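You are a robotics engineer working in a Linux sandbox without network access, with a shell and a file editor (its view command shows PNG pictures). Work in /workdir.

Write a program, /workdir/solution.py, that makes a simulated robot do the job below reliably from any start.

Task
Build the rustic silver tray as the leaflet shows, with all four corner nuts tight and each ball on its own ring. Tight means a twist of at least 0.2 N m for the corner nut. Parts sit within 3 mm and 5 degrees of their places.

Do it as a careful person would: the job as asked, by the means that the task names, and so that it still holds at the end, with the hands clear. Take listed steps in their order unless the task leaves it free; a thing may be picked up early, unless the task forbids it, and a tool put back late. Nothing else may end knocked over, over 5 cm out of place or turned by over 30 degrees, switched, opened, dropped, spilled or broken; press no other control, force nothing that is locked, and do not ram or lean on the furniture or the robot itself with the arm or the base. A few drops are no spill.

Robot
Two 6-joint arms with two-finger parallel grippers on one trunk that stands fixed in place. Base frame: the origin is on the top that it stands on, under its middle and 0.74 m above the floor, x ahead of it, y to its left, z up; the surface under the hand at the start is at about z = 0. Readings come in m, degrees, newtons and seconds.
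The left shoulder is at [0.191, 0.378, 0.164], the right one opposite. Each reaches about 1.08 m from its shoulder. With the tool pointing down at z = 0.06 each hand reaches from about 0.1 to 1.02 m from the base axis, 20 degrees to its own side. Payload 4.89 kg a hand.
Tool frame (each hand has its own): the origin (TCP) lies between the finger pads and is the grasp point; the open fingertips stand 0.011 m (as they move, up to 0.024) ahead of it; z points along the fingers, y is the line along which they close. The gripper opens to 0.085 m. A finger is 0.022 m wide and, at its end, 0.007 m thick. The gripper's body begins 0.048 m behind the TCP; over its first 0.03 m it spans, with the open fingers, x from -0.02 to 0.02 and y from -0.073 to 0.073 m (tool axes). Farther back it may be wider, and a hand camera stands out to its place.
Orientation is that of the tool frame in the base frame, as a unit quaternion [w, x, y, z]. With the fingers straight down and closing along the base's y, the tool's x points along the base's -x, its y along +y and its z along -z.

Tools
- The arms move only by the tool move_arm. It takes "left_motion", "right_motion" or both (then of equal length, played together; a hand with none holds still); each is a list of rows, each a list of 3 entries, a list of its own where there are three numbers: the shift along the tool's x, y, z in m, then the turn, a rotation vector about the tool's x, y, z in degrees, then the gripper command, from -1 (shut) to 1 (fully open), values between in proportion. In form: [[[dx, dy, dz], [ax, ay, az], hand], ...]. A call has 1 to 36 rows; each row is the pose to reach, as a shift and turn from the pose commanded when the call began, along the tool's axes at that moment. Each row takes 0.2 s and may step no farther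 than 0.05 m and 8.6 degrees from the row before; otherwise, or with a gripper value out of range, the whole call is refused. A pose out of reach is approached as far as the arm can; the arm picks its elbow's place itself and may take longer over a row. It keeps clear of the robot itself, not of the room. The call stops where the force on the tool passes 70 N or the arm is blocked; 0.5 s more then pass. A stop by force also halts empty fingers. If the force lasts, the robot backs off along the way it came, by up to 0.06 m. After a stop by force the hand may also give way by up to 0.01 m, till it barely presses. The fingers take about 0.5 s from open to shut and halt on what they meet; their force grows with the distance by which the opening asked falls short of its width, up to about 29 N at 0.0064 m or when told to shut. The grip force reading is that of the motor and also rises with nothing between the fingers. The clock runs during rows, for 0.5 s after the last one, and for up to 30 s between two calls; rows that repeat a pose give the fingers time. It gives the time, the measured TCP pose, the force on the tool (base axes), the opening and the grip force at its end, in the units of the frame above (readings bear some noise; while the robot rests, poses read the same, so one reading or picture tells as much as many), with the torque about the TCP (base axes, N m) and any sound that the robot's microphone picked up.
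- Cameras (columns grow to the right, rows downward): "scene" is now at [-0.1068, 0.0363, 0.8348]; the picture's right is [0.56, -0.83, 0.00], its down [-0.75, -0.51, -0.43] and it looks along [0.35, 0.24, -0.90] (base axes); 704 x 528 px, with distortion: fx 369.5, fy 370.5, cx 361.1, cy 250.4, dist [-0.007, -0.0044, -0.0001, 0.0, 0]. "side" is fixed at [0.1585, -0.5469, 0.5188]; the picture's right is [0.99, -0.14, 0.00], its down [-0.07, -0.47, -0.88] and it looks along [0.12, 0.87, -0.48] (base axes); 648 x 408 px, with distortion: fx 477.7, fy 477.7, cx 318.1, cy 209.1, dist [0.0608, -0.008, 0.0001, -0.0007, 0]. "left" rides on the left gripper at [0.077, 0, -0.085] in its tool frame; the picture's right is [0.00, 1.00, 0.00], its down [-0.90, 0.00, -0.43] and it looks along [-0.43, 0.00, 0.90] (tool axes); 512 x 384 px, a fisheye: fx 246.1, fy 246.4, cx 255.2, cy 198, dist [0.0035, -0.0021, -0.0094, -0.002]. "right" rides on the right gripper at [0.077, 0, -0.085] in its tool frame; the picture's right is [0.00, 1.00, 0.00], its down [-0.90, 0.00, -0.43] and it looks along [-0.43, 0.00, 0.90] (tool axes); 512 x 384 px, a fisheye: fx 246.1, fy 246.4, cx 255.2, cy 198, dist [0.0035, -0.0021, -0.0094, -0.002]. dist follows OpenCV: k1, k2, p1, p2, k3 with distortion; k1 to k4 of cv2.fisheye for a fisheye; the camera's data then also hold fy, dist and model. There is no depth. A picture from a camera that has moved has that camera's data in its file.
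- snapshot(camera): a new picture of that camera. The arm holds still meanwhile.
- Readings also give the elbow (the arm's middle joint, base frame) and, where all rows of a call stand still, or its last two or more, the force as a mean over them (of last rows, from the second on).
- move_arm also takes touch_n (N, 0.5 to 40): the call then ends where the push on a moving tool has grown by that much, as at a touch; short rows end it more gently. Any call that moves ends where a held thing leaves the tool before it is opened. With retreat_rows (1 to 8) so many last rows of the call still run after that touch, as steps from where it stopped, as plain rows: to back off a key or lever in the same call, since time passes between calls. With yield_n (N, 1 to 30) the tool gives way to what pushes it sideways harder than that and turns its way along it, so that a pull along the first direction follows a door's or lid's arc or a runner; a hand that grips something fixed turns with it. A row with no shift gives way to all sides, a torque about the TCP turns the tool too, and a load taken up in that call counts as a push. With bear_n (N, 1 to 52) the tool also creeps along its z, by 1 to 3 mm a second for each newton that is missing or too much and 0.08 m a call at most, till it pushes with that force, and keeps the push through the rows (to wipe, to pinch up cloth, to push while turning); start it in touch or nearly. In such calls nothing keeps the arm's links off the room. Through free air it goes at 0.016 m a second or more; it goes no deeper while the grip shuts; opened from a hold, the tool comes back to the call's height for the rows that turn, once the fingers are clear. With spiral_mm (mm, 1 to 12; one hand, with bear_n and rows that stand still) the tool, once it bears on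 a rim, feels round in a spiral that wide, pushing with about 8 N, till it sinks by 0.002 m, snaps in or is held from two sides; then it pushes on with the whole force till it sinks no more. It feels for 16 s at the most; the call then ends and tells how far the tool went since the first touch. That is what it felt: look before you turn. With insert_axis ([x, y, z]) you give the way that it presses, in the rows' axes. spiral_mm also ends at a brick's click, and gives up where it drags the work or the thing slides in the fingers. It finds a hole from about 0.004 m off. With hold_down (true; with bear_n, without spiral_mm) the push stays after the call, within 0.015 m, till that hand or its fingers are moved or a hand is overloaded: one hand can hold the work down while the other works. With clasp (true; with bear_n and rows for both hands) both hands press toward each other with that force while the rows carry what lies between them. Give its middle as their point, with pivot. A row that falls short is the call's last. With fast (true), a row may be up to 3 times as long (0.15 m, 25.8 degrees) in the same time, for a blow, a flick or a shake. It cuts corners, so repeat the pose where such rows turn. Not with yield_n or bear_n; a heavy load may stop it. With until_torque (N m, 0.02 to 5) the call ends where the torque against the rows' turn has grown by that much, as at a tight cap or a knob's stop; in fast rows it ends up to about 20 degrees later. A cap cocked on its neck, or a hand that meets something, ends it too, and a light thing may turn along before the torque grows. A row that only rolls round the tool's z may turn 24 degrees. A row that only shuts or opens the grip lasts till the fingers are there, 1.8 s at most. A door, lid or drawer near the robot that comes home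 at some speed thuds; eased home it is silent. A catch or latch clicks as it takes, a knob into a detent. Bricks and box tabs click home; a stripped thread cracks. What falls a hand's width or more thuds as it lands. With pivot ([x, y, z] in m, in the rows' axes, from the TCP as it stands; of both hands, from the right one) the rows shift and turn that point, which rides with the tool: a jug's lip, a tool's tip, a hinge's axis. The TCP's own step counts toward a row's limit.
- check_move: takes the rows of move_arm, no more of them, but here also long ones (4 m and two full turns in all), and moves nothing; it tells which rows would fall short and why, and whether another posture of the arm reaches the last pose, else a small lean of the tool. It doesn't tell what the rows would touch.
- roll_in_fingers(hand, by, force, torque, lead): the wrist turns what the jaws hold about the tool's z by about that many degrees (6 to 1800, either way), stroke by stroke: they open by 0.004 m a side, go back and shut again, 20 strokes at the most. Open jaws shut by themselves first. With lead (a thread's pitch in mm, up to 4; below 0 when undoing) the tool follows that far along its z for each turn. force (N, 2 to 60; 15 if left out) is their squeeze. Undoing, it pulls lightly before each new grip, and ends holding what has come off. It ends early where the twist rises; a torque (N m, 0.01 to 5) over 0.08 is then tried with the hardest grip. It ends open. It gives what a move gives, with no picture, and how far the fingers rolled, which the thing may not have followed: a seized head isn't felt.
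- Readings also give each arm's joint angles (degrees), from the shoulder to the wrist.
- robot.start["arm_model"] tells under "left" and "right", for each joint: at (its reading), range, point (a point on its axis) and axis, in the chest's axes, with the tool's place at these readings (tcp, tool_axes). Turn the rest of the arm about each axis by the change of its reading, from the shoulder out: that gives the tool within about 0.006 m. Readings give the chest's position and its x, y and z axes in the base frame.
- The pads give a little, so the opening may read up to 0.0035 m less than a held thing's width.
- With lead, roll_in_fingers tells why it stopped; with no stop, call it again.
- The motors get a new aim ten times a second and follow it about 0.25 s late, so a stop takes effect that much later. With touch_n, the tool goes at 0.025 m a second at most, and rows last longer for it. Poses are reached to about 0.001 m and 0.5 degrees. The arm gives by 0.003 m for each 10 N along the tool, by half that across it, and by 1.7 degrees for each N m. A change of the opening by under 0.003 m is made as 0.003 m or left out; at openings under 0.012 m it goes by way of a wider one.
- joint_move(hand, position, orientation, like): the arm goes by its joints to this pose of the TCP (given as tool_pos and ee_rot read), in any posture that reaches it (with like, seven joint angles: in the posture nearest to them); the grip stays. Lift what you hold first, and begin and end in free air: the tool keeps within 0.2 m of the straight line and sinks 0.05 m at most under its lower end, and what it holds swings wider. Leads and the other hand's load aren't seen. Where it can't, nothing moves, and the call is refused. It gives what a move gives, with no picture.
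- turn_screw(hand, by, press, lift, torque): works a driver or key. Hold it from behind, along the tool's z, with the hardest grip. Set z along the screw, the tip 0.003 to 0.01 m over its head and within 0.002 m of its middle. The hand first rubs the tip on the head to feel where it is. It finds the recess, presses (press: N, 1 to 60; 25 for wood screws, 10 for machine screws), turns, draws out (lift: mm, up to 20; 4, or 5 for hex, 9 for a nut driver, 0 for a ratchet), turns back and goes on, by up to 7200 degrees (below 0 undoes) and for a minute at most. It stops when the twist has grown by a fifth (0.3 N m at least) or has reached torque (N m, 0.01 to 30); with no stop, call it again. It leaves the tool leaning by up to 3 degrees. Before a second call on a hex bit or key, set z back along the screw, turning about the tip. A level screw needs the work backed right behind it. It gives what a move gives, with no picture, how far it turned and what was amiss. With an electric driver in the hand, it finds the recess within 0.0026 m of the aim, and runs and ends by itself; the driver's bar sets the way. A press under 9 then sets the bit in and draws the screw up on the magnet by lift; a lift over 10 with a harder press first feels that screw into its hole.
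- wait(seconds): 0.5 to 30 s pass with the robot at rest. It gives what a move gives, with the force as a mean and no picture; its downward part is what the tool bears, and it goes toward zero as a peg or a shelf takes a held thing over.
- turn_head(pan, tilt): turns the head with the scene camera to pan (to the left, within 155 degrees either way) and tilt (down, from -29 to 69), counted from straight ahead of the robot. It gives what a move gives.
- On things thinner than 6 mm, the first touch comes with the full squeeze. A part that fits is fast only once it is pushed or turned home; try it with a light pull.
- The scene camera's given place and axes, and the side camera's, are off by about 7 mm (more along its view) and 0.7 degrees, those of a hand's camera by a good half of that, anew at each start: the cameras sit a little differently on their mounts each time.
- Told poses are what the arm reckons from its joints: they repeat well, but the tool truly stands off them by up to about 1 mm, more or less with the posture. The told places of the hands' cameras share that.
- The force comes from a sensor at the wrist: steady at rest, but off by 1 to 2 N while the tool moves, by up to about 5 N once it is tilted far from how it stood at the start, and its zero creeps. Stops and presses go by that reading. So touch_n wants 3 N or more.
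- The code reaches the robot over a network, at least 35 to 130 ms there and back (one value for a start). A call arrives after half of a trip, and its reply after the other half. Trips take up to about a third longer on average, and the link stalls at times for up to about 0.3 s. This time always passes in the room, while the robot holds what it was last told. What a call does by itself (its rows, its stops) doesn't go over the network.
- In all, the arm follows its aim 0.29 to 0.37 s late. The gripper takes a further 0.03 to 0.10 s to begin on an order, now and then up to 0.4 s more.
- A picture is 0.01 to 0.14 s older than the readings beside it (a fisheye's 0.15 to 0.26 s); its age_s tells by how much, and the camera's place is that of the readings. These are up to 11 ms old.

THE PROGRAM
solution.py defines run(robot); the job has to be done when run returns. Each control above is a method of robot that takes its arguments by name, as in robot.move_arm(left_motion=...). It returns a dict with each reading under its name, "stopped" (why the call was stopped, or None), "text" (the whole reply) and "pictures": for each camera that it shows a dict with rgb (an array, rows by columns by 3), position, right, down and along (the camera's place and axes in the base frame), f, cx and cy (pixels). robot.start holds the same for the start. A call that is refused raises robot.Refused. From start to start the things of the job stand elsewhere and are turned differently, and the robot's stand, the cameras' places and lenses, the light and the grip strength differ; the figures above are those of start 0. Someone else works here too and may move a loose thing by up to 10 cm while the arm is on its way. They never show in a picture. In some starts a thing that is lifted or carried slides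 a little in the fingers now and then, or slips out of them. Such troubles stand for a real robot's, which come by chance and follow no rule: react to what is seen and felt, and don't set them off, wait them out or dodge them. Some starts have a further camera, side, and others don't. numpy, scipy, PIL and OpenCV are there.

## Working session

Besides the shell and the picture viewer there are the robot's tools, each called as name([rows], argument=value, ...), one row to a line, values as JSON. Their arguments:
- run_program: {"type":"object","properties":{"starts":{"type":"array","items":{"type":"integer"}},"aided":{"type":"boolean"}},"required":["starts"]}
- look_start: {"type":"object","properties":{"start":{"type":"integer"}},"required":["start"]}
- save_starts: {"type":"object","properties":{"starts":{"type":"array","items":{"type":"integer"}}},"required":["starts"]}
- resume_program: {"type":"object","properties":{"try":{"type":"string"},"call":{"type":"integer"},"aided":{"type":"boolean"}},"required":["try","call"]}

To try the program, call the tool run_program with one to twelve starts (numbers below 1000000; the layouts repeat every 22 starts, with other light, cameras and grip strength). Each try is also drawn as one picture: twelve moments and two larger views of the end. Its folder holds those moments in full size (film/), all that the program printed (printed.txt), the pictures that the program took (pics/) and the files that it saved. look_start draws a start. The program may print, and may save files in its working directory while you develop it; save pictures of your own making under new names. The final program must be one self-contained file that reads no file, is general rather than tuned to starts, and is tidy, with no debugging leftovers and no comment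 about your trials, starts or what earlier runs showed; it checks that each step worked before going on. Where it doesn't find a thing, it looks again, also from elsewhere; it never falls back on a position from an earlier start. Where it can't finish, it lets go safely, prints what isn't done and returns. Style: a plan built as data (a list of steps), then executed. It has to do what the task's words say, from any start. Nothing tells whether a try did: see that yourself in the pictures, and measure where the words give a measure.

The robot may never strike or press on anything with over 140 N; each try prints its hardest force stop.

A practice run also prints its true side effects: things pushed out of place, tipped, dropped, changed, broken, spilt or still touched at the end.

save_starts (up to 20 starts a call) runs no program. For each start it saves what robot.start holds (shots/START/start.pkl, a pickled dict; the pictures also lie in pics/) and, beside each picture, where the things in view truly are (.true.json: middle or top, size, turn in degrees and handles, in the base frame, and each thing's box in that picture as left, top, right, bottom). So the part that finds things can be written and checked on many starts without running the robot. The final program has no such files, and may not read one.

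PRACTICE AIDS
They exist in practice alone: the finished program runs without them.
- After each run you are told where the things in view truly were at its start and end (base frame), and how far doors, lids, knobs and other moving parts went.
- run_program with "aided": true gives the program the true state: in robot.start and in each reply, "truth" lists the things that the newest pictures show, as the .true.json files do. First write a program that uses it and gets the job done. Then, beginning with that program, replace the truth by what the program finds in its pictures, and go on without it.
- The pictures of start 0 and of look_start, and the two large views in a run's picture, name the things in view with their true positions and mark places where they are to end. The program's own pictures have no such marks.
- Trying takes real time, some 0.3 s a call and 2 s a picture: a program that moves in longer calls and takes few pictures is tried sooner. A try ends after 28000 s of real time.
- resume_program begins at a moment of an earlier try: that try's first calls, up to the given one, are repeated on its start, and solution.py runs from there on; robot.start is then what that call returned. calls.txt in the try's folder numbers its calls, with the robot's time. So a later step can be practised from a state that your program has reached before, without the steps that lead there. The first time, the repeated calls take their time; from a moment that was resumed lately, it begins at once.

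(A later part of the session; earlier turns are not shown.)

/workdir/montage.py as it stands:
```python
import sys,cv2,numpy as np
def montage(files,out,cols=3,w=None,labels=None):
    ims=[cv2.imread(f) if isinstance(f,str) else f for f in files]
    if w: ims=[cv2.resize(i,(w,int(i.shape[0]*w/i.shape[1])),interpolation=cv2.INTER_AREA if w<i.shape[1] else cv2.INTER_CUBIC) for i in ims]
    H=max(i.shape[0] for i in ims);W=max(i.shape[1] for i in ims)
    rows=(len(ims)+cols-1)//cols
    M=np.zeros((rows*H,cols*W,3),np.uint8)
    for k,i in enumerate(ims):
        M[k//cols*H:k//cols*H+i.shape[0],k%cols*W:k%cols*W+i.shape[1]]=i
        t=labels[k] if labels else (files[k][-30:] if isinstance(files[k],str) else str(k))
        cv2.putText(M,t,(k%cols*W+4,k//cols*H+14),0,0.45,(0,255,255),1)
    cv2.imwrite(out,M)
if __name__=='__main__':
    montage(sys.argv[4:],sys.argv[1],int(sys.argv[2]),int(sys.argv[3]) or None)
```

run_program(starts=[20,21,12,13,19,24,29,31,32,34,35,41])

```text
start 20: the program ran to its end; ended at 1625 s after 761 calls; force stops 0; side effects: none; picture: runs/054_start20/film.png
truly, at the start (base frame, m): plank floor middle [0.316, 0.35, 0.035], turned 169.0 degrees; long slat middle [0.318, 0.53, 0.014], turned 0.0 degrees; long slat middle [0.318, 0.576, 0.014], turned 0.0 degrees; long slat middle [0.318, 0.622, 0.014], turned 0.0 degrees; long slat middle [0.318, 0.668, 0.014], turned 0.0 degrees; short slat middle [0.303, 0.714, 0.014], turned 0.0 degrees; short slat middle [0.344, 0.78, 0.014], turned -160.0 degrees; tray handle middle [0.29, 0.161, 0.029], turned 16.0 degrees; tray handle middle [0.303, 0.082, 0.03], turned 0.0 degrees; ball ring middle [0.184, -0.035, 0.016], turned 94.0 degrees; white plastered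 ball middle [0.208, -0.093, 0.033], turned -90.0 degrees; ball ring middle [0.299, -0.029, 0.016], turned -90.0 degrees; large silver ball middle [0.281, -0.093, 0.039], turned -90.0 degrees; ball ring middle [0.372, -0.029, 0.016], turned -90.0 degrees; small silver ball middle [0.354, -0.093, 0.029], turned -90.0 degrees; ball ring middle [0.445, -0.029, 0.016], turned -90.0 degrees
truly, at the end (base frame, m): plank floor middle [0.392, 0.354, 0.035], turned -94.0 degrees; long slat middle [0.317, 0.36, 0.018], turned -94.0 degrees; long slat middle [0.467, 0.349, 0.042], turned 86.0 degrees; long slat middle [0.466, 0.349, 0.018], turned 86.0 degrees; long slat middle [0.317, 0.359, 0.042], turned -94.0 degrees; short slat middle [0.383, 0.23, 0.03], turned -4.0 degrees; short slat middle [0.4, 0.479, 0.03], turned 176.0 degrees; tray handle middle [0.383, 0.229, 0.07], turned -4.0 degrees; tray handle middle [0.401, 0.478, 0.07], turned -4.0 degrees; ball ring middle [0.409, 0.435, 0.02], turned -119.0 degrees; white plastered ball middle [0.374, 0.274, 0.044], turned 175.0 degrees; ball ring middle [0.41, 0.326, 0.02], turned -139.0 degrees; large silver ball middle [0.41, 0.326, 0.051], turned -79.0 degrees; ball ring middle [0.374, 0.274, 0.02], turned 131.0 degrees; small silver ball middle [0.374, 0.383, 0.04], turned 71.0 degrees; ball ring middle [0.374, 0.383, 0.02], turned 86.0 degrees
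done: find the parts
done: lay the floor within reach
done: layer 1: long slat 1
done: layer 1: long slat 2
done: layer 2: short slat 1
layer 2: short slat 2: the left arm did not get to [0.303 0.716 0.085]: stopped in row 5 (left hand): the held thing left the tool; the commanded pose is now the measured one
layer 2: short slat 2: no arm can take the short slat as it lies
done: layer 2: short slat 2
done: layer 3: long slat 1
done: layer 3: long slat 2
done: layer 4: handle 1
done: layer 4: handle 2
done: cap nut 1
done: cap nut 2
done: cap nut 3
done: cap nut 4
done: ring 1
done: ring 2
done: ring 3
done: ring 4
done: white ball
done: large silver ball
done: small silver ball
done: gold ball
done: check the white ball
done: check the large silver ball
done: check the small silver ball
done: check the gold ball
done: take the hands away
the tray is built

start 21: the program ran to its end; ended at 1449 s after 697 calls; force stops 0; side effects: none; picture: runs/054_start21/film.png
truly, at the start (base frame, m): plank floor middle [0.298, 0.32, 0.035], turned 157.0 degrees; long slat middle [0.315, 0.52, 0.014], turned -1.0 degrees; long slat middle [0.315, 0.566, 0.014], turned -1.0 degrees; long slat middle [0.316, 0.612, 0.014], turned -1.0 degrees; long slat middle [0.316, 0.658, 0.014], turned -1.0 degrees; short slat middle [0.301, 0.704, 0.014], turned -1.0 degrees; short slat middle [0.316, 0.766, 0.014], turned 6.0 degrees; tray handle middle [0.303, 0.132, 0.03], turned 0.0 degrees; tray handle middle [0.303, 0.082, 0.03], turned 0.0 degrees; ball ring middle [0.19, -0.026, 0.016], turned 179.0 degrees; white plastered ball middle [0.208, -0.093, 0.033], turned -90.0 degrees; ball ring middle [0.299, -0.029, 0.016], turned -90.0 degrees; large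 silver ball middle [0.281, -0.093, 0.039], turned -90.0 degrees; ball ring middle [0.372, -0.029, 0.016], turned -90.0 degrees; small silver ball middle [0.354, -0.093, 0.029], turned -90.0 degrees; ball ring middle [0.445, -0.029, 0.016], turned -90.0 degrees
truly, at the end (base frame, m): plank floor middle [0.388, 0.34, 0.035], turned 91.0 degrees; long slat middle [0.462, 0.342, 0.018], turned 91.0 degrees; long slat middle [0.313, 0.339, 0.042], turned -89.0 degrees; long slat middle [0.463, 0.342, 0.042], turned 91.0 degrees; long slat middle [0.313, 0.339, 0.018], turned 91.0 degrees; short slat middle [0.39, 0.216, 0.03], turned 1.0 degrees; short slat middle [0.386, 0.465, 0.03], turned -179.0 degrees; tray handle middle [0.386, 0.466, 0.07], turned -179.0 degrees; tray handle middle [0.391, 0.216, 0.07], turned 1.0 degrees; ball ring middle [0.367, 0.367, 0.02], turned 45.0 degrees; white plastered ball middle [0.399, 0.422, 0.044], turned 1.0 degrees; ball ring middle [0.409, 0.314, 0.02], turned -164.0 degrees; large silver ball middle [0.367, 0.367, 0.051], turned -74.0 degrees; ball ring middle [0.399, 0.422, 0.02], turned -28.0 degrees; small silver ball middle [0.409, 0.314, 0.04], turned -103.0 degrees; ball ring middle [0.378, 0.258, 0.02], turned -14.0 degrees
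done: find the parts
done: lay the floor within reach
done: layer 1: long slat 1
done: layer 1: long slat 2
done: layer 2: short slat 1
done: layer 2: short slat 2
done: layer 3: long slat 1
done: layer 3: long slat 2
done: layer 4: handle 1
done: layer 4: handle 2
done: cap nut 1
done: cap nut 2
done: cap nut 3
done: cap nut 4
done: ring 1
done: ring 2
done: ring 3
done: ring 4
done: white ball
done: large silver ball
done: small silver ball
done: gold ball
done: check the white ball
done: check the large silver ball
done: check the small silver ball
done: check the gold ball
done: take the hands away
the tray is built

start 12: the program ran to its end; ended at 1425 s after 725 calls; force stops 0; side effects: none; picture: runs/054_start12/film.png
truly, at the start (base frame, m): plank floor middle [0.29, 0.33, 0.035], turned -24.0 degrees; long slat middle [0.318, 0.53, 0.014], turned 0.0 degrees; long slat middle [0.318, 0.576, 0.014], turned 0.0 degrees; long slat middle [0.318, 0.622, 0.014], turned 0.0 degrees; long slat middle [0.318, 0.668, 0.014], turned 0.0 degrees; short slat middle [0.303, 0.714, 0.014], turned 0.0 degrees; short slat middle [0.303, 0.76, 0.014], turned 0.0 degrees; tray handle middle [0.303, 0.132, 0.03], turned 0.0 degrees; tray handle middle [0.303, 0.082, 0.03], turned 0.0 degrees; ball ring middle [0.226, -0.029, 0.016], turned -90.0 degrees; white plastered ball middle [0.208, -0.093, 0.033], turned -90.0 degrees; ball ring middle [0.299, -0.029, 0.016], turned -90.0 degrees; large silver ball middle [0.281, -0.093, 0.039], turned -90.0 degrees; ball ring middle [0.372, -0.029, 0.016], turned -90.0 degrees; small silver ball middle [0.354, -0.093, 0.029], turned -90.0 degrees; ball ring middle [0.445, -0.029, 0.016], turned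 -90.0 degrees
truly, at the end (base frame, m): plank floor middle [0.371, 0.323, 0.035], turned -96.0 degrees; long slat middle [0.445, 0.316, 0.018], turned -96.0 degrees; long slat middle [0.296, 0.33, 0.042], turned 84.0 degrees; long slat middle [0.296, 0.331, 0.018], turned 84.0 degrees; long slat middle [0.445, 0.316, 0.042], turned -96.0 degrees; short slat middle [0.358, 0.199, 0.03], turned -6.0 degrees; short slat middle [0.383, 0.448, 0.03], turned 174.0 degrees; tray handle middle [0.359, 0.199, 0.07], turned -6.0 degrees; tray handle middle [0.383, 0.447, 0.07], turned 174.0 degrees; ball ring middle [0.388, 0.294, 0.02], turned -21.0 degrees; white plastered ball middle [0.39, 0.402, 0.044], turned -5.0 degrees; ball ring middle [0.353, 0.351, 0.02], turned 39.0 degrees; large silver ball middle [0.353, 0.351, 0.051], turned -80.0 degrees; ball ring middle [0.39, 0.402, 0.02], turned -36.0 degrees; small silver ball middle [0.388, 0.294, 0.04], turned -111.0 degrees; ball ring middle [0.351, 0.243, 0.02], turned 159.0 degrees
done: find the parts
done: lay the floor within reach
done: layer 1: long slat 1
done: layer 1: long slat 2
done: layer 2: short slat 1
done: layer 2: short slat 2
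done: layer 3: long slat 1
done: layer 3: long slat 2
done: layer 4: handle 1
done: layer 4: handle 2
done: cap nut 1
done: cap nut 2
done: cap nut 3
done: cap nut 4
done: ring 1
done: ring 2
done: ring 3
done: ring 4
done: white ball
done: large silver ball
done: small silver ball
done: gold ball
done: check the white ball
done: check the large silver ball
done: check the small silver ball
done: check the gold ball
done: take the hands away
the tray is built

start 13: the program ran to its end; ended at 1445 s after 723 calls; force stops 0; side effects: none; picture: runs/054_start13/film.png
truly, at the start (base frame, m): plank floor middle [0.289, 0.333, 0.035], turned -83.0 degrees; long slat middle [0.318, 0.53, 0.014], turned 0.0 degrees; long slat middle [0.318, 0.576, 0.014], turned 0.0 degrees; long slat middle [0.318, 0.622, 0.014], turned 0.0 degrees; long slat middle [0.318, 0.668, 0.014], turned 0.0 degrees; short slat middle [0.303, 0.714, 0.014], turned 0.0 degrees; short slat middle [0.303, 0.76, 0.014], turned 0.0 degrees; tray handle middle [0.303, 0.132, 0.03], turned 0.0 degrees; tray handle middle [0.303, 0.082, 0.03], turned 0.0 degrees; ball ring middle [0.226, -0.029, 0.016], turned -90.0 degrees; white plastered ball middle [0.208, -0.093, 0.033], turned -90.0 degrees; ball ring middle [0.299, -0.029, 0.016], turned -90.0 degrees; large silver ball middle [0.281, -0.093, 0.039], turned -90.0 degrees; ball ring middle [0.372, -0.029, 0.016], turned -90.0 degrees; small silver ball middle [0.354, -0.093, 0.029], turned -90.0 degrees; ball ring middle [0.445, -0.029, 0.016], turned -90.0 degrees
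truly, at the end (base frame, m): plank floor middle [0.37, 0.328, 0.035], turned -97.0 degrees; long slat middle [0.445, 0.32, 0.018], turned -97.0 degrees; long slat middle [0.295, 0.338, 0.042], turned 83.0 degrees; long slat middle [0.295, 0.338, 0.018], turned 83.0 degrees; long slat middle [0.445, 0.319, 0.042], turned 83.0 degrees; short slat middle [0.385, 0.453, 0.03], turned 173.0 degrees; short slat middle [0.355, 0.205, 0.03], turned -7.0 degrees; tray handle middle [0.355, 0.205, 0.07], turned -7.0 degrees; tray handle middle [0.386, 0.452, 0.07], turned 173.0 degrees; ball ring middle [0.387, 0.299, 0.02], turned -22.0 degrees; white plastered ball middle [0.392, 0.408, 0.044], turned -7.0 degrees; ball ring middle [0.353, 0.358, 0.02], turned 38.0 degrees; large silver ball middle [0.353, 0.358, 0.051], turned -82.0 degrees; ball ring middle [0.392, 0.408, 0.02], turned -37.0 degrees; small silver ball middle [0.387, 0.299, 0.04], turned -112.0 degrees; ball ring middle [0.348, 0.249, 0.02], turned 158.0 degrees
done: find the parts
done: lay the floor within reach
done: layer 1: long slat 1
done: layer 1: long slat 2
done: layer 2: short slat 1
done: layer 2: short slat 2
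done: layer 3: long slat 1
done: layer 3: long slat 2
done: layer 4: handle 1
done: layer 4: handle 2
done: cap nut 1
done: cap nut 2
done: cap nut 3
done: cap nut 4
done: ring 1
done: ring 2
done: ring 3
done: ring 4
done: white ball
done: large silver ball
done: small silver ball
done: gold ball
done: check the white ball
done: check the large silver ball
done: check the small silver ball
done: check the gold ball
done: take the hands away
the tray is built

start 19: the program ran to its end; ended at 1472 s after 759 calls; force stops 0; side effects: none; picture: runs/054_start19/film.png
truly, at the start (base frame, m): plank floor middle [0.293, 0.35, 0.035], turned 165.0 degrees; long slat middle [0.318, 0.53, 0.014], turned 0.0 degrees; long slat middle [0.318, 0.576, 0.014], turned 0.0 degrees; long slat middle [0.318, 0.622, 0.014], turned 0.0 degrees; long slat middle [0.318, 0.668, 0.014], turned 0.0 degrees; short slat middle [0.303, 0.714, 0.014], turned 0.0 degrees; short slat middle [0.346, 0.77, 0.014], turned -2.0 degrees; tray handle middle [0.303, 0.132, 0.03], turned 0.0 degrees; tray handle middle [0.303, 0.082, 0.03], turned 0.0 degrees; ball ring middle [0.226, -0.029, 0.016], turned -90.0 degrees; white plastered ball middle [0.208, -0.093, 0.033], turned -90.0 degrees; ball ring middle [0.299, -0.029, 0.016], turned -90.0 degrees; large silver ball middle [0.281, -0.093, 0.039], turned -90.0 degrees; ball ring middle [0.372, -0.029, 0.016], turned -90.0 degrees; small silver ball middle [0.368, -0.12, 0.028], turned 6.0 degrees; ball ring middle [0.445, -0.029, 0.016], turned -90.0 degrees
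truly, at the end (base frame, m): plank floor middle [0.372, 0.345, 0.035], turned -100.0 degrees; long slat middle [0.299, 0.358, 0.018], turned -100.0 degrees; long slat middle [0.446, 0.331, 0.042], turned -100.0 degrees; long slat middle [0.446, 0.331, 0.018], turned 80.0 degrees; long slat middle [0.299, 0.358, 0.042], turned 80.0 degrees; short slat middle [0.35, 0.222, 0.03], turned -11.0 degrees; short slat middle [0.395, 0.468, 0.03], turned -10.0 degrees; tray handle middle [0.351, 0.222, 0.07], turned -10.0 degrees; tray handle middle [0.395, 0.468, 0.07], turned -10.0 degrees; ball ring middle [0.399, 0.424, 0.02], turned 65.0 degrees; white plastered ball middle [0.345, 0.267, 0.044], turned 169.0 degrees; ball ring middle [0.388, 0.315, 0.02], turned -145.0 degrees; large silver ball middle [0.388, 0.315, 0.051], turned -86.0 degrees; ball ring middle [0.345, 0.267, 0.02], turned 170.0 degrees; small silver ball middle [0.357, 0.376, 0.04], turned 160.0 degrees; ball ring middle [0.357, 0.376, 0.02], turned 80.0 degrees
done: find the parts
done: lay the floor within reach
done: layer 1: long slat 1
done: layer 1: long slat 2
done: layer 2: short slat 1
done: layer 2: short slat 2
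done: layer 3: long slat 1
done: layer 3: long slat 2
done: layer 4: handle 1
done: layer 4: handle 2
done: cap nut 1
done: cap nut 2
done: cap nut 3
done: cap nut 4
done: ring 1
done: ring 2
done: ring 3
done: ring 4
done: white ball
done: large silver ball
done: small silver ball
done: gold ball
done: check the white ball
done: check the large silver ball
done: check the small silver ball
done: check the gold ball
done: take the hands away
the tray is built

start 24: the program ran to its end; ended at 1571 s after 747 calls; force stops 0; side effects: none; picture: runs/054_start24/film.png
truly, at the start (base frame, m): plank floor middle [0.272, -0.201, 0.035], turned 15.0 degrees; long slat middle [0.368, -0.02, 0.014], turned 0.0 degrees; long slat middle [0.368, 0.026, 0.014], turned 0.0 degrees; long slat middle [0.368, 0.072, 0.014], turned 0.0 degrees; long slat middle [0.368, 0.118, 0.014], turned 0.0 degrees; short slat middle [0.353, 0.164, 0.014], turned 0.0 degrees; short slat middle [0.353, 0.21, 0.014], turned 0.0 degrees; tray handle middle [0.353, -0.418, 0.03], turned 0.0 degrees; tray handle middle [0.353, -0.468, 0.03], turned 0.0 degrees; ball ring middle [0.276, -0.579, 0.016], turned -90.0 degrees; white plastered ball middle [0.258, -0.643, 0.033], turned -90.0 degrees; ball ring middle [0.349, -0.579, 0.016], turned -90.0 degrees; large silver ball middle [0.331, -0.643, 0.039], turned -90.0 degrees; ball ring middle [0.422, -0.579, 0.016], turned -90.0 degrees; small silver ball middle [0.404, -0.643, 0.029], turned -90.0 degrees; ball ring middle [0.495, -0.579, 0.016], turned -90.0 degrees
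truly, at the end (base frame, m): plank floor middle [0.367, -0.208, 0.035], turned -36.0 degrees; long slat middle [0.41, -0.147, 0.018], turned 144.0 degrees; long slat middle [0.323, -0.269, 0.042], turned 144.0 degrees; long slat middle [0.323, -0.269, 0.018], turned 144.0 degrees; long slat middle [0.41, -0.148, 0.042], turned -36.0 degrees; short slat middle [0.265, -0.135, 0.03], turned -126.0 degrees; short slat middle [0.468, -0.281, 0.03], turned -126.0 degrees; tray handle middle [0.266, -0.135, 0.07], turned 54.0 degrees; tray handle middle [0.468, -0.281, 0.07], turned -126.0 degrees; ball ring middle [0.332, -0.21, 0.02], turned -156.0 degrees; white plastered ball middle [0.307, -0.15, 0.044], turned 55.0 degrees; ball ring middle [0.4, -0.207, 0.02], turned -80.0 degrees; large silver ball middle [0.332, -0.21, 0.051], turned 160.0 degrees; ball ring middle [0.307, -0.15, 0.02], turned 24.0 degrees; small silver ball middle [0.4, -0.207, 0.04], turned -51.0 degrees; ball ring middle [0.426, -0.266, 0.02], turned -50.0 degrees
done: find the parts
done: lay the floor within reach
done: layer 1: long slat 1
done: layer 1: long slat 2
done: layer 2: short slat 1
layer 2: short slat 2: the short slat lies far off its place in the fingers
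done: layer 2: short slat 2
done: layer 3: long slat 1
done: layer 3: long slat 2
done: layer 4: handle 1
layer 4: handle 2: the right arm did not get to [ 0.353 -0.418  0.085]: stopped in row 5 (right hand): the held thing left the tool; the commanded pose is now the measured one
done: layer 4: handle 2
done: cap nut 1
done: cap nut 2
done: cap nut 3
done: cap nut 4
done: ring 1
done: ring 2
done: ring 3
ring 4: the right arm did not get to [ 0.423 -0.263  0.152]: stopped in row 13 (right hand): the held thing left the tool; the commanded pose is now the measured one
done: ring 4
done: white ball
done: large silver ball
done: small silver ball
done: gold ball
done: check the white ball
done: check the large silver ball
done: check the small silver ball
done: check the gold ball
done: take the hands away
the tray is built

start 29: the program ran to its end; ended at 1606 s after 761 calls; force stops 0; side effects: none; picture: runs/054_start29/film.png
truly, at the start (base frame, m): plank floor middle [0.247, 0.333, 0.035], turned -91.0 degrees; long slat middle [0.268, 0.53, 0.014], turned 0.0 degrees; long slat middle [0.268, 0.576, 0.014], turned 0.0 degrees; long slat middle [0.268, 0.622, 0.014], turned 0.0 degrees; long slat middle [0.268, 0.668, 0.014], turned 0.0 degrees; short slat middle [0.253, 0.714, 0.014], turned 0.0 degrees; short slat middle [0.315, 0.779, 0.014], turned 17.0 degrees; tray handle middle [0.253, 0.132, 0.03], turned 0.0 degrees; tray handle middle [0.253, 0.082, 0.03], turned 0.0 degrees; ball ring middle [0.185, 0.039, 0.016], turned 92.0 degrees; white plastered ball middle [0.158, -0.093, 0.033], turned -90.0 degrees; ball ring middle [0.2, -0.028, 0.016], turned 105.0 degrees; large silver ball middle [0.231, -0.093, 0.039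], turned -90.0 degrees; ball ring middle [0.322, -0.029, 0.016], turned -90.0 degrees; small silver ball middle [0.304, -0.093, 0.029], turned -90.0 degrees; ball ring middle [0.395, -0.029, 0.016], turned -90.0 degrees
truly, at the end (base frame, m): plank floor middle [0.337, 0.317, 0.035], turned -91.0 degrees; long slat middle [0.262, 0.318, 0.042], turned -91.0 degrees; long slat middle [0.411, 0.316, 0.042], turned -91.0 degrees; long slat middle [0.412, 0.316, 0.018], turned 89.0 degrees; long slat middle [0.261, 0.318, 0.018], turned 89.0 degrees; short slat middle [0.339, 0.442, 0.03], turned 179.0 degrees; short slat middle [0.335, 0.192, 0.03], turned -1.0 degrees; tray handle middle [0.335, 0.193, 0.07], turned -1.0 degrees; tray handle middle [0.338, 0.442, 0.07], turned -1.0 degrees; ball ring middle [0.35, 0.399, 0.02], turned -133.0 degrees; white plastered ball middle [0.35, 0.399, 0.044], turned -1.0 degrees; ball ring middle [0.357, 0.29, 0.02], turned 14.0 degrees; large silver ball middle [0.316, 0.345, 0.051], turned -75.0 degrees; ball ring middle [0.316, 0.345, 0.02], turned 44.0 degrees; small silver ball middle [0.357, 0.29, 0.04], turned -106.0 degrees; ball ring middle [0.323, 0.236, 0.02], turned 164.0 degrees
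done: find the parts
done: lay the floor within reach
done: layer 1: long slat 1
layer 1: long slat 2: the left arm did not get to [0.26  0.254 0.126]: stopped in row 5 (left hand): the held thing left the tool; the commanded pose is now the measured one
done: layer 1: long slat 2
done: layer 2: short slat 1
done: layer 2: short slat 2
done: layer 3: long slat 1
done: layer 3: long slat 2
done: layer 4: handle 1
layer 4: handle 2: the left arm did not get to [0.334 0.442 0.151]: stopped in row 5 (left hand): the held thing left the tool; the commanded pose is now the measured one
done: layer 4: handle 2
done: cap nut 1
done: cap nut 2
done: cap nut 3
done: cap nut 4
done: ring 1
done: ring 2
done: ring 3
done: ring 4
done: white ball
done: large silver ball
done: small silver ball
done: gold ball
done: check the white ball
done: check the large silver ball
done: check the small silver ball
done: check the gold ball
done: take the hands away
the tray is built

start 31: the program ran to its end; ended at 1440 s after 719 calls; force stops 0; side effects: none; picture: runs/054_start31/film.png
truly, at the start (base frame, m): plank floor middle [0.306, 0.329, 0.035], turned -83.0 degrees; long slat middle [0.318, 0.53, 0.014], turned 0.0 degrees; long slat middle [0.318, 0.576, 0.014], turned 0.0 degrees; long slat middle [0.318, 0.622, 0.014], turned 0.0 degrees; long slat middle [0.318, 0.668, 0.014], turned 0.0 degrees; short slat middle [0.303, 0.714, 0.014], turned 0.0 degrees; short slat middle [0.303, 0.76, 0.014], turned 0.0 degrees; tray handle middle [0.303, 0.132, 0.03], turned 0.0 degrees; tray handle middle [0.303, 0.082, 0.03], turned 0.0 degrees; ball ring middle [0.226, -0.029, 0.016], turned -90.0 degrees; white plastered ball middle [0.208, -0.093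, 0.033], turned -90.0 degrees; ball ring middle [0.299, -0.029, 0.016], turned -90.0 degrees; large silver ball middle [0.281, -0.093, 0.039], turned -90.0 degrees; ball ring middle [0.372, -0.029, 0.016], turned -90.0 degrees; small silver ball middle [0.354, -0.093, 0.029], turned -90.0 degrees; ball ring middle [0.445, -0.029, 0.016], turned -90.0 degrees
truly, at the end (base frame, m): plank floor middle [0.361, 0.331, 0.035], turned -95.0 degrees; long slat middle [0.286, 0.338, 0.042], turned -95.0 degrees; long slat middle [0.435, 0.325, 0.042], turned 85.0 degrees; long slat middle [0.436, 0.325, 0.018], turned 85.0 degrees; long slat middle [0.286, 0.337, 0.018], turned 85.0 degrees; short slat middle [0.372, 0.456, 0.03], turned 175.0 degrees; short slat middle [0.35, 0.207, 0.03], turned -5.0 degrees; tray handle middle [0.371, 0.456, 0.07], turned 175.0 degrees; tray handle middle [0.351, 0.207, 0.07], turned -5.0 degrees; ball ring middle [0.341, 0.36, 0.02], turned 145.0 degrees; white plastered ball middle [0.379, 0.411, 0.044], turned -5.0 degrees; ball ring middle [0.379, 0.303, 0.02], turned -169.0 degrees; large silver ball middle [0.341, 0.36, 0.051], turned -79.0 degrees; ball ring middle [0.379, 0.411, 0.02], turned -35.0 degrees; small silver ball middle [0.379, 0.303, 0.04], turned -110.0 degrees; ball ring middle [0.341, 0.251, 0.02], turned 161.0 degrees
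done: find the parts
done: lay the floor within reach
done: layer 1: long slat 1
done: layer 1: long slat 2
done: layer 2: short slat 1
done: layer 2: short slat 2
done: layer 3: long slat 1
done: layer 3: long slat 2
done: layer 4: handle 1
done: layer 4: handle 2
done: cap nut 1
done: cap nut 2
done: cap nut 3
done: cap nut 4
done: ring 1
done: ring 2
done: ring 3
done: ring 4
done: white ball
done: large silver ball
done: small silver ball
done: gold ball
done: check the white ball
done: check the large silver ball
done: check the small silver ball
done: check the gold ball
done: take the hands away
the tray is built

start 32: the program ran to its end; ended at 1489 s after 723 calls; force stops 0; side effects: none; picture: runs/054_start32/film.png
truly, at the start (base frame, m): plank floor middle [0.293, -0.224, 0.035], turned -17.0 degrees; long slat middle [0.368, -0.02, 0.014], turned 0.0 degrees; long slat middle [0.368, 0.026, 0.014], turned 0.0 degrees; long slat middle [0.368, 0.072, 0.014], turned 0.0 degrees; long slat middle [0.368, 0.118, 0.014], turned 0.0 degrees; short slat middle [0.353, 0.164, 0.014], turned 0.0 degrees; short slat middle [0.267, 0.243, 0.01], turned 0.0 degrees; tray handle middle [0.353, -0.418, 0.03], turned 0.0 degrees; tray handle middle [0.353, -0.468, 0.03], turned 0.0 degrees; ball ring middle [0.276, -0.579, 0.016], turned -90.0 degrees; white plastered ball middle [0.229, -0.661, 0.031], turned 56.0 degrees; ball ring middle [0.349, -0.579, 0.016], turned -90.0 degrees; large silver ball middle [0.331, -0.643, 0.039], turned -90.0 degrees; ball ring middle [0.422, -0.579, 0.016], turned -90.0 degrees; small silver ball middle [0.404, -0.643, 0.029], turned -90.0 degrees; ball ring middle [0.495, -0.579, 0.016],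 turned -90.0 degrees
truly, at the end (base frame, m): plank floor middle [0.291, -0.189, 0.035], turned -29.0 degrees; long slat middle [0.328, -0.123, 0.018], turned 151.0 degrees; long slat middle [0.255, -0.253, 0.042], turned 151.0 degrees; long slat middle [0.254, -0.254, 0.018], turned 151.0 degrees; long slat middle [0.327, -0.123, 0.042], turned -29.0 degrees; short slat middle [0.182, -0.128, 0.03], turned 61.0 degrees; short slat middle [0.401, -0.25, 0.03], turned -119.0 degrees; tray handle middle [0.182, -0.127, 0.07], turned 61.0 degrees; tray handle middle [0.4, -0.249, 0.07], turned -119.0 degrees; ball ring middle [0.325, -0.183, 0.02], turned -14.0 degrees; white plastered ball middle [0.225, -0.137, 0.044], turned -153.0 degrees; ball ring middle [0.257, -0.193, 0.02], turned 106.0 degrees; large silver ball middle [0.257, -0.193, 0.051], turned 166.0 degrees; ball ring middle [0.225, -0.137, 0.02], turned 31.0 degrees; small silver ball middle [0.325, -0.183, 0.04], turned -44.0 degrees; ball ring middle [0.357, -0.239, 0.02], turned -134.0 degrees
done: find the parts
done: lay the floor within reach
done: layer 1: long slat 1
done: layer 1: long slat 2
done: layer 2: short slat 1
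done: layer 2: short slat 2
done: layer 3: long slat 1
done: layer 3: long slat 2
done: layer 4: handle 1
done: layer 4: handle 2
done: cap nut 1
done: cap nut 2
done: cap nut 3
done: cap nut 4
done: ring 1
done: ring 2
done: ring 3
done: ring 4
done: white ball
done: large silver ball
done: small silver ball
done: gold ball
done: check the white ball
done: check the large silver ball
done: check the small silver ball
done: check the gold ball
done: take the hands away
the tray is built

start 34: the program ran to its end; ended at 1469 s after 715 calls; force stops 0; side effects: none; picture: runs/054_start34/film.png
truly, at the start (base frame, m): plank floor middle [0.29, 0.33, 0.035], turned -24.0 degrees; long slat middle [0.318, 0.53, 0.014], turned 0.0 degrees; long slat middle [0.318, 0.576, 0.014], turned 0.0 degrees; long slat middle [0.318, 0.622, 0.014], turned 0.0 degrees; long slat middle [0.318, 0.668, 0.014], turned 0.0 degrees; short slat middle [0.303, 0.714, 0.014], turned 0.0 degrees; short slat middle [0.303, 0.76, 0.014], turned 0.0 degrees; tray handle middle [0.303, 0.132, 0.03], turned 0.0 degrees; tray handle middle [0.303, 0.082, 0.03], turned 0.0 degrees; ball ring middle [0.226, -0.029, 0.016], turned -90.0 degrees; white plastered ball middle [0.208, -0.093, 0.033], turned -90.0 degrees; ball ring middle [0.299, -0.029, 0.016], turned -90.0 degrees; large silver ball middle [0.281, -0.093, 0.039], turned -90.0 degrees; ball ring middle [0.372, -0.029, 0.016], turned -90.0 degrees; small silver ball middle [0.354, -0.093, 0.029], turned -90.0 degrees; ball ring middle [0.445, -0.029, 0.016], turned -90.0 degrees
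truly, at the end (base frame, m): plank floor middle [0.392, 0.332, 0.035], turned -89.0 degrees; long slat middle [0.466, 0.333, 0.018], turned 91.0 degrees; long slat middle [0.466, 0.333, 0.042], turned -89.0 degrees; long slat middle [0.316, 0.332, 0.018], turned 90.0 degrees; long slat middle [0.317, 0.331, 0.042], turned 91.0 degrees; short slat middle [0.39, 0.457, 0.03], turned -179.0 degrees; short slat middle [0.393, 0.208, 0.03], turned 1.0 degrees; tray handle middle [0.39, 0.457, 0.07], turned -179.0 degrees; tray handle middle [0.393, 0.208, 0.07], turned 1.0 degrees; ball ring middle [0.413, 0.305, 0.02], turned -15.0 degrees; white plastered ball middle [0.404, 0.414, 0.044], turned 0.0 degrees; ball ring middle [0.371, 0.358, 0.02], turned 31.0 degrees; large silver ball middle [0.371, 0.358, 0.051], turned -74.0 degrees; ball ring middle [0.404, 0.414, 0.02], turned -30.0 degrees; small silver ball middle [0.413, 0.305, 0.04], turned -105.0 degrees; ball ring middle [0.381, 0.251, 0.02], turned 166.0 degrees
done: find the parts
done: lay the floor within reach
done: layer 1: long slat 1
done: layer 1: long slat 2
done: layer 2: short slat 1
done: layer 2: short slat 2
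done: layer 3: long slat 1
done: layer 3: long slat 2
done: layer 4: handle 1
done: layer 4: handle 2
done: cap nut 1
done: cap nut 2
done: cap nut 3
done: cap nut 4
done: ring 1
done: ring 2
done: ring 3
done: ring 4
done: white ball
done: large silver ball
done: small silver ball
done: gold ball
done: check the white ball
done: check the large silver ball
done: check the small silver ball
done: check the gold ball
done: take the hands away
the tray is built

start 35: the program ran to its end; ended at 1458 s after 729 calls; force stops 0; side effects: none; picture: runs/054_start35/film.png
truly, at the start (base frame, m): plank floor middle [0.289, 0.333, 0.035], turned -83.0 degrees; long slat middle [0.318, 0.53, 0.014], turned 0.0 degrees; long slat middle [0.318, 0.576, 0.014], turned 0.0 degrees; long slat middle [0.318, 0.622, 0.014], turned 0.0 degrees; long slat middle [0.318, 0.668, 0.014], turned 0.0 degrees; short slat middle [0.303, 0.714, 0.014], turned 0.0 degrees; short slat middle [0.303, 0.76, 0.014], turned 0.0 degrees; tray handle middle [0.303, 0.132, 0.03], turned 0.0 degrees; tray handle middle [0.303, 0.082, 0.03], turned 0.0 degrees; ball ring middle [0.226, -0.029, 0.016], turned -90.0 degrees; white plastered ball middle [0.208, -0.093, 0.033], turned -90.0 degrees; ball ring middle [0.299, -0.029, 0.016], turned -90.0 degrees; large silver ball middle [0.281, -0.093, 0.039], turned -90.0 degrees; ball ring middle [0.372, -0.029, 0.016], turned -90.0 degrees; small silver ball middle [0.354, -0.093, 0.029], turned -90.0 degrees; ball ring middle [0.445, -0.029, 0.016], turned -90.0 degrees
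truly, at the end (base frame, m): plank floor middle [0.364, 0.336, 0.035], turned -94.0 degrees; long slat middle [0.439, 0.33, 0.018], turned -94.0 degrees; long slat middle [0.29, 0.342, 0.018], turned -94.0 degrees; long slat middle [0.439, 0.33, 0.042], turned -94.0 degrees; long slat middle [0.29, 0.342, 0.042], turned 86.0 degrees; short slat middle [0.374, 0.46, 0.03], turned 175.0 degrees; short slat middle [0.354, 0.212, 0.03], turned -5.0 degrees; tray handle middle [0.355, 0.212, 0.07], turned -4.0 degrees; tray handle middle [0.373, 0.461, 0.07], turned 176.0 degrees; ball ring middle [0.383, 0.308, 0.02], turned -20.0 degrees; white plastered ball middle [0.383, 0.416, 0.044], turned -4.0 degrees; ball ring middle [0.345, 0.365, 0.02], turned 42.0 degrees; large silver ball middle [0.345, 0.365, 0.051], turned -80.0 degrees; ball ring middle [0.383, 0.416, 0.02], turned -35.0 degrees; small silver ball middle [0.383, 0.308, 0.04], turned -109.0 degrees; ball ring middle [0.346, 0.256, 0.02], turned 160.0 degrees
done: find the parts
done: lay the floor within reach
done: layer 1: long slat 1
layer 1: long slat 2: the long slat lies far off its place in the fingers
done: layer 1: long slat 2
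done: layer 2: short slat 1
done: layer 2: short slat 2
done: layer 3: long slat 1
done: layer 3: long slat 2
done: layer 4: handle 1
done: layer 4: handle 2
done: cap nut 1
done: cap nut 2
done: cap nut 3
done: cap nut 4
done: ring 1
done: ring 2
done: ring 3
done: ring 4
done: white ball
done: large silver ball
done: small silver ball
done: gold ball
done: check the white ball
done: check the large silver ball
done: check the small silver ball
done: check the gold ball
done: take the hands away
the tray is built

start 41: the program ran to its end; ended at 1510 s after 741 calls; force stops 0; side effects: none; picture: runs/054_start41/film.png
truly, at the start (base frame, m): plank floor middle [0.293, 0.35, 0.035], turned 165.0 degrees; long slat middle [0.318, 0.53, 0.014], turned 0.0 degrees; long slat middle [0.318, 0.576, 0.014], turned 0.0 degrees; long slat middle [0.318, 0.622, 0.014], turned 0.0 degrees; long slat middle [0.318, 0.668, 0.014], turned 0.0 degrees; short slat middle [0.303, 0.714, 0.014], turned 0.0 degrees; short slat middle [0.346, 0.77, 0.014], turned -2.0 degrees; tray handle middle [0.303, 0.132, 0.03], turned 0.0 degrees; tray handle middle [0.303, 0.082, 0.03], turned 0.0 degrees; ball ring middle [0.226, -0.029, 0.016], turned -90.0 degrees; white plastered ball middle [0.208, -0.093, 0.033], turned -90.0 degrees; ball ring middle [0.299, -0.029, 0.016], turned -90.0 degrees; large silver ball middle [0.281, -0.093, 0.039], turned -90.0 degrees; ball ring middle [0.372, -0.029, 0.016], turned -90.0 degrees; small silver ball middle [0.368, -0.12, 0.028], turned 6.0 degrees; ball ring middle [0.445, -0.029, 0.016], turned -90.0 degrees
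truly, at the end (base frame, m): plank floor middle [0.381, 0.332, 0.035], turned 86.0 degrees; long slat middle [0.455, 0.327, 0.018], turned -94.0 degrees; long slat middle [0.306, 0.338, 0.042], turned 86.0 degrees; long slat middle [0.306, 0.337, 0.018], turned 86.0 degrees; long slat middle [0.455, 0.327, 0.042], turned -94.0 degrees; short slat middle [0.39, 0.457, 0.03], turned 176.0 degrees; short slat middle [0.371, 0.207, 0.03], turned -4.0 degrees; tray handle middle [0.39, 0.456, 0.07], turned 176.0 degrees; tray handle middle [0.372, 0.208, 0.07], turned -4.0 degrees; ball ring middle [0.362, 0.36, 0.02], turned 147.0 degrees; white plastered ball middle [0.4, 0.412, 0.044], turned -4.0 degrees; ball ring middle [0.399, 0.304, 0.02], turned -169.0 degrees; large silver ball middle [0.362, 0.36, 0.051], turned -79.0 degrees; ball ring middle [0.4, 0.412, 0.02], turned -4.0 degrees; small silver ball middle [0.399, 0.304, 0.04], turned -14.0 degrees; ball ring middle [0.364, 0.252, 0.02], turned 176.0 degrees
done: find the parts
done: lay the floor within reach
done: layer 1: long slat 1
done: layer 1: long slat 2
done: layer 2: short slat 1
done: layer 2: short slat 2
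done: layer 3: long slat 1
done: layer 3: long slat 2
done: layer 4: handle 1
done: layer 4: handle 2
cap nut 1: the fingers missed the cap nut
done: cap nut 1
done: cap nut 2
done: cap nut 3
done: cap nut 4
done: ring 1
done: ring 2
done: ring 3
done: ring 4
done: white ball
done: large silver ball
done: small silver ball
done: gold ball
done: check the white ball
done: check the large silver ball
done: check the small silver ball
done: check the gold ball
done: take the hands away
the tray is built
```

```bash
cd /workdir
python3 - <<'E'
from off import *
import glob,cv2
ims=[];lab=[]
for d in sorted(glob.glob('runs/054_*')):
    f=sorted(glob.glob(d+'/pics/*.png'),key=lambda f:int(f.split('/')[-1].split('_')[0]))[-3]
    ims.append(cv2.imread(f));lab.append(d[9:])
montage(ims,'v/m1.png',4,480,lab)
E
```

```text
(no output)
```

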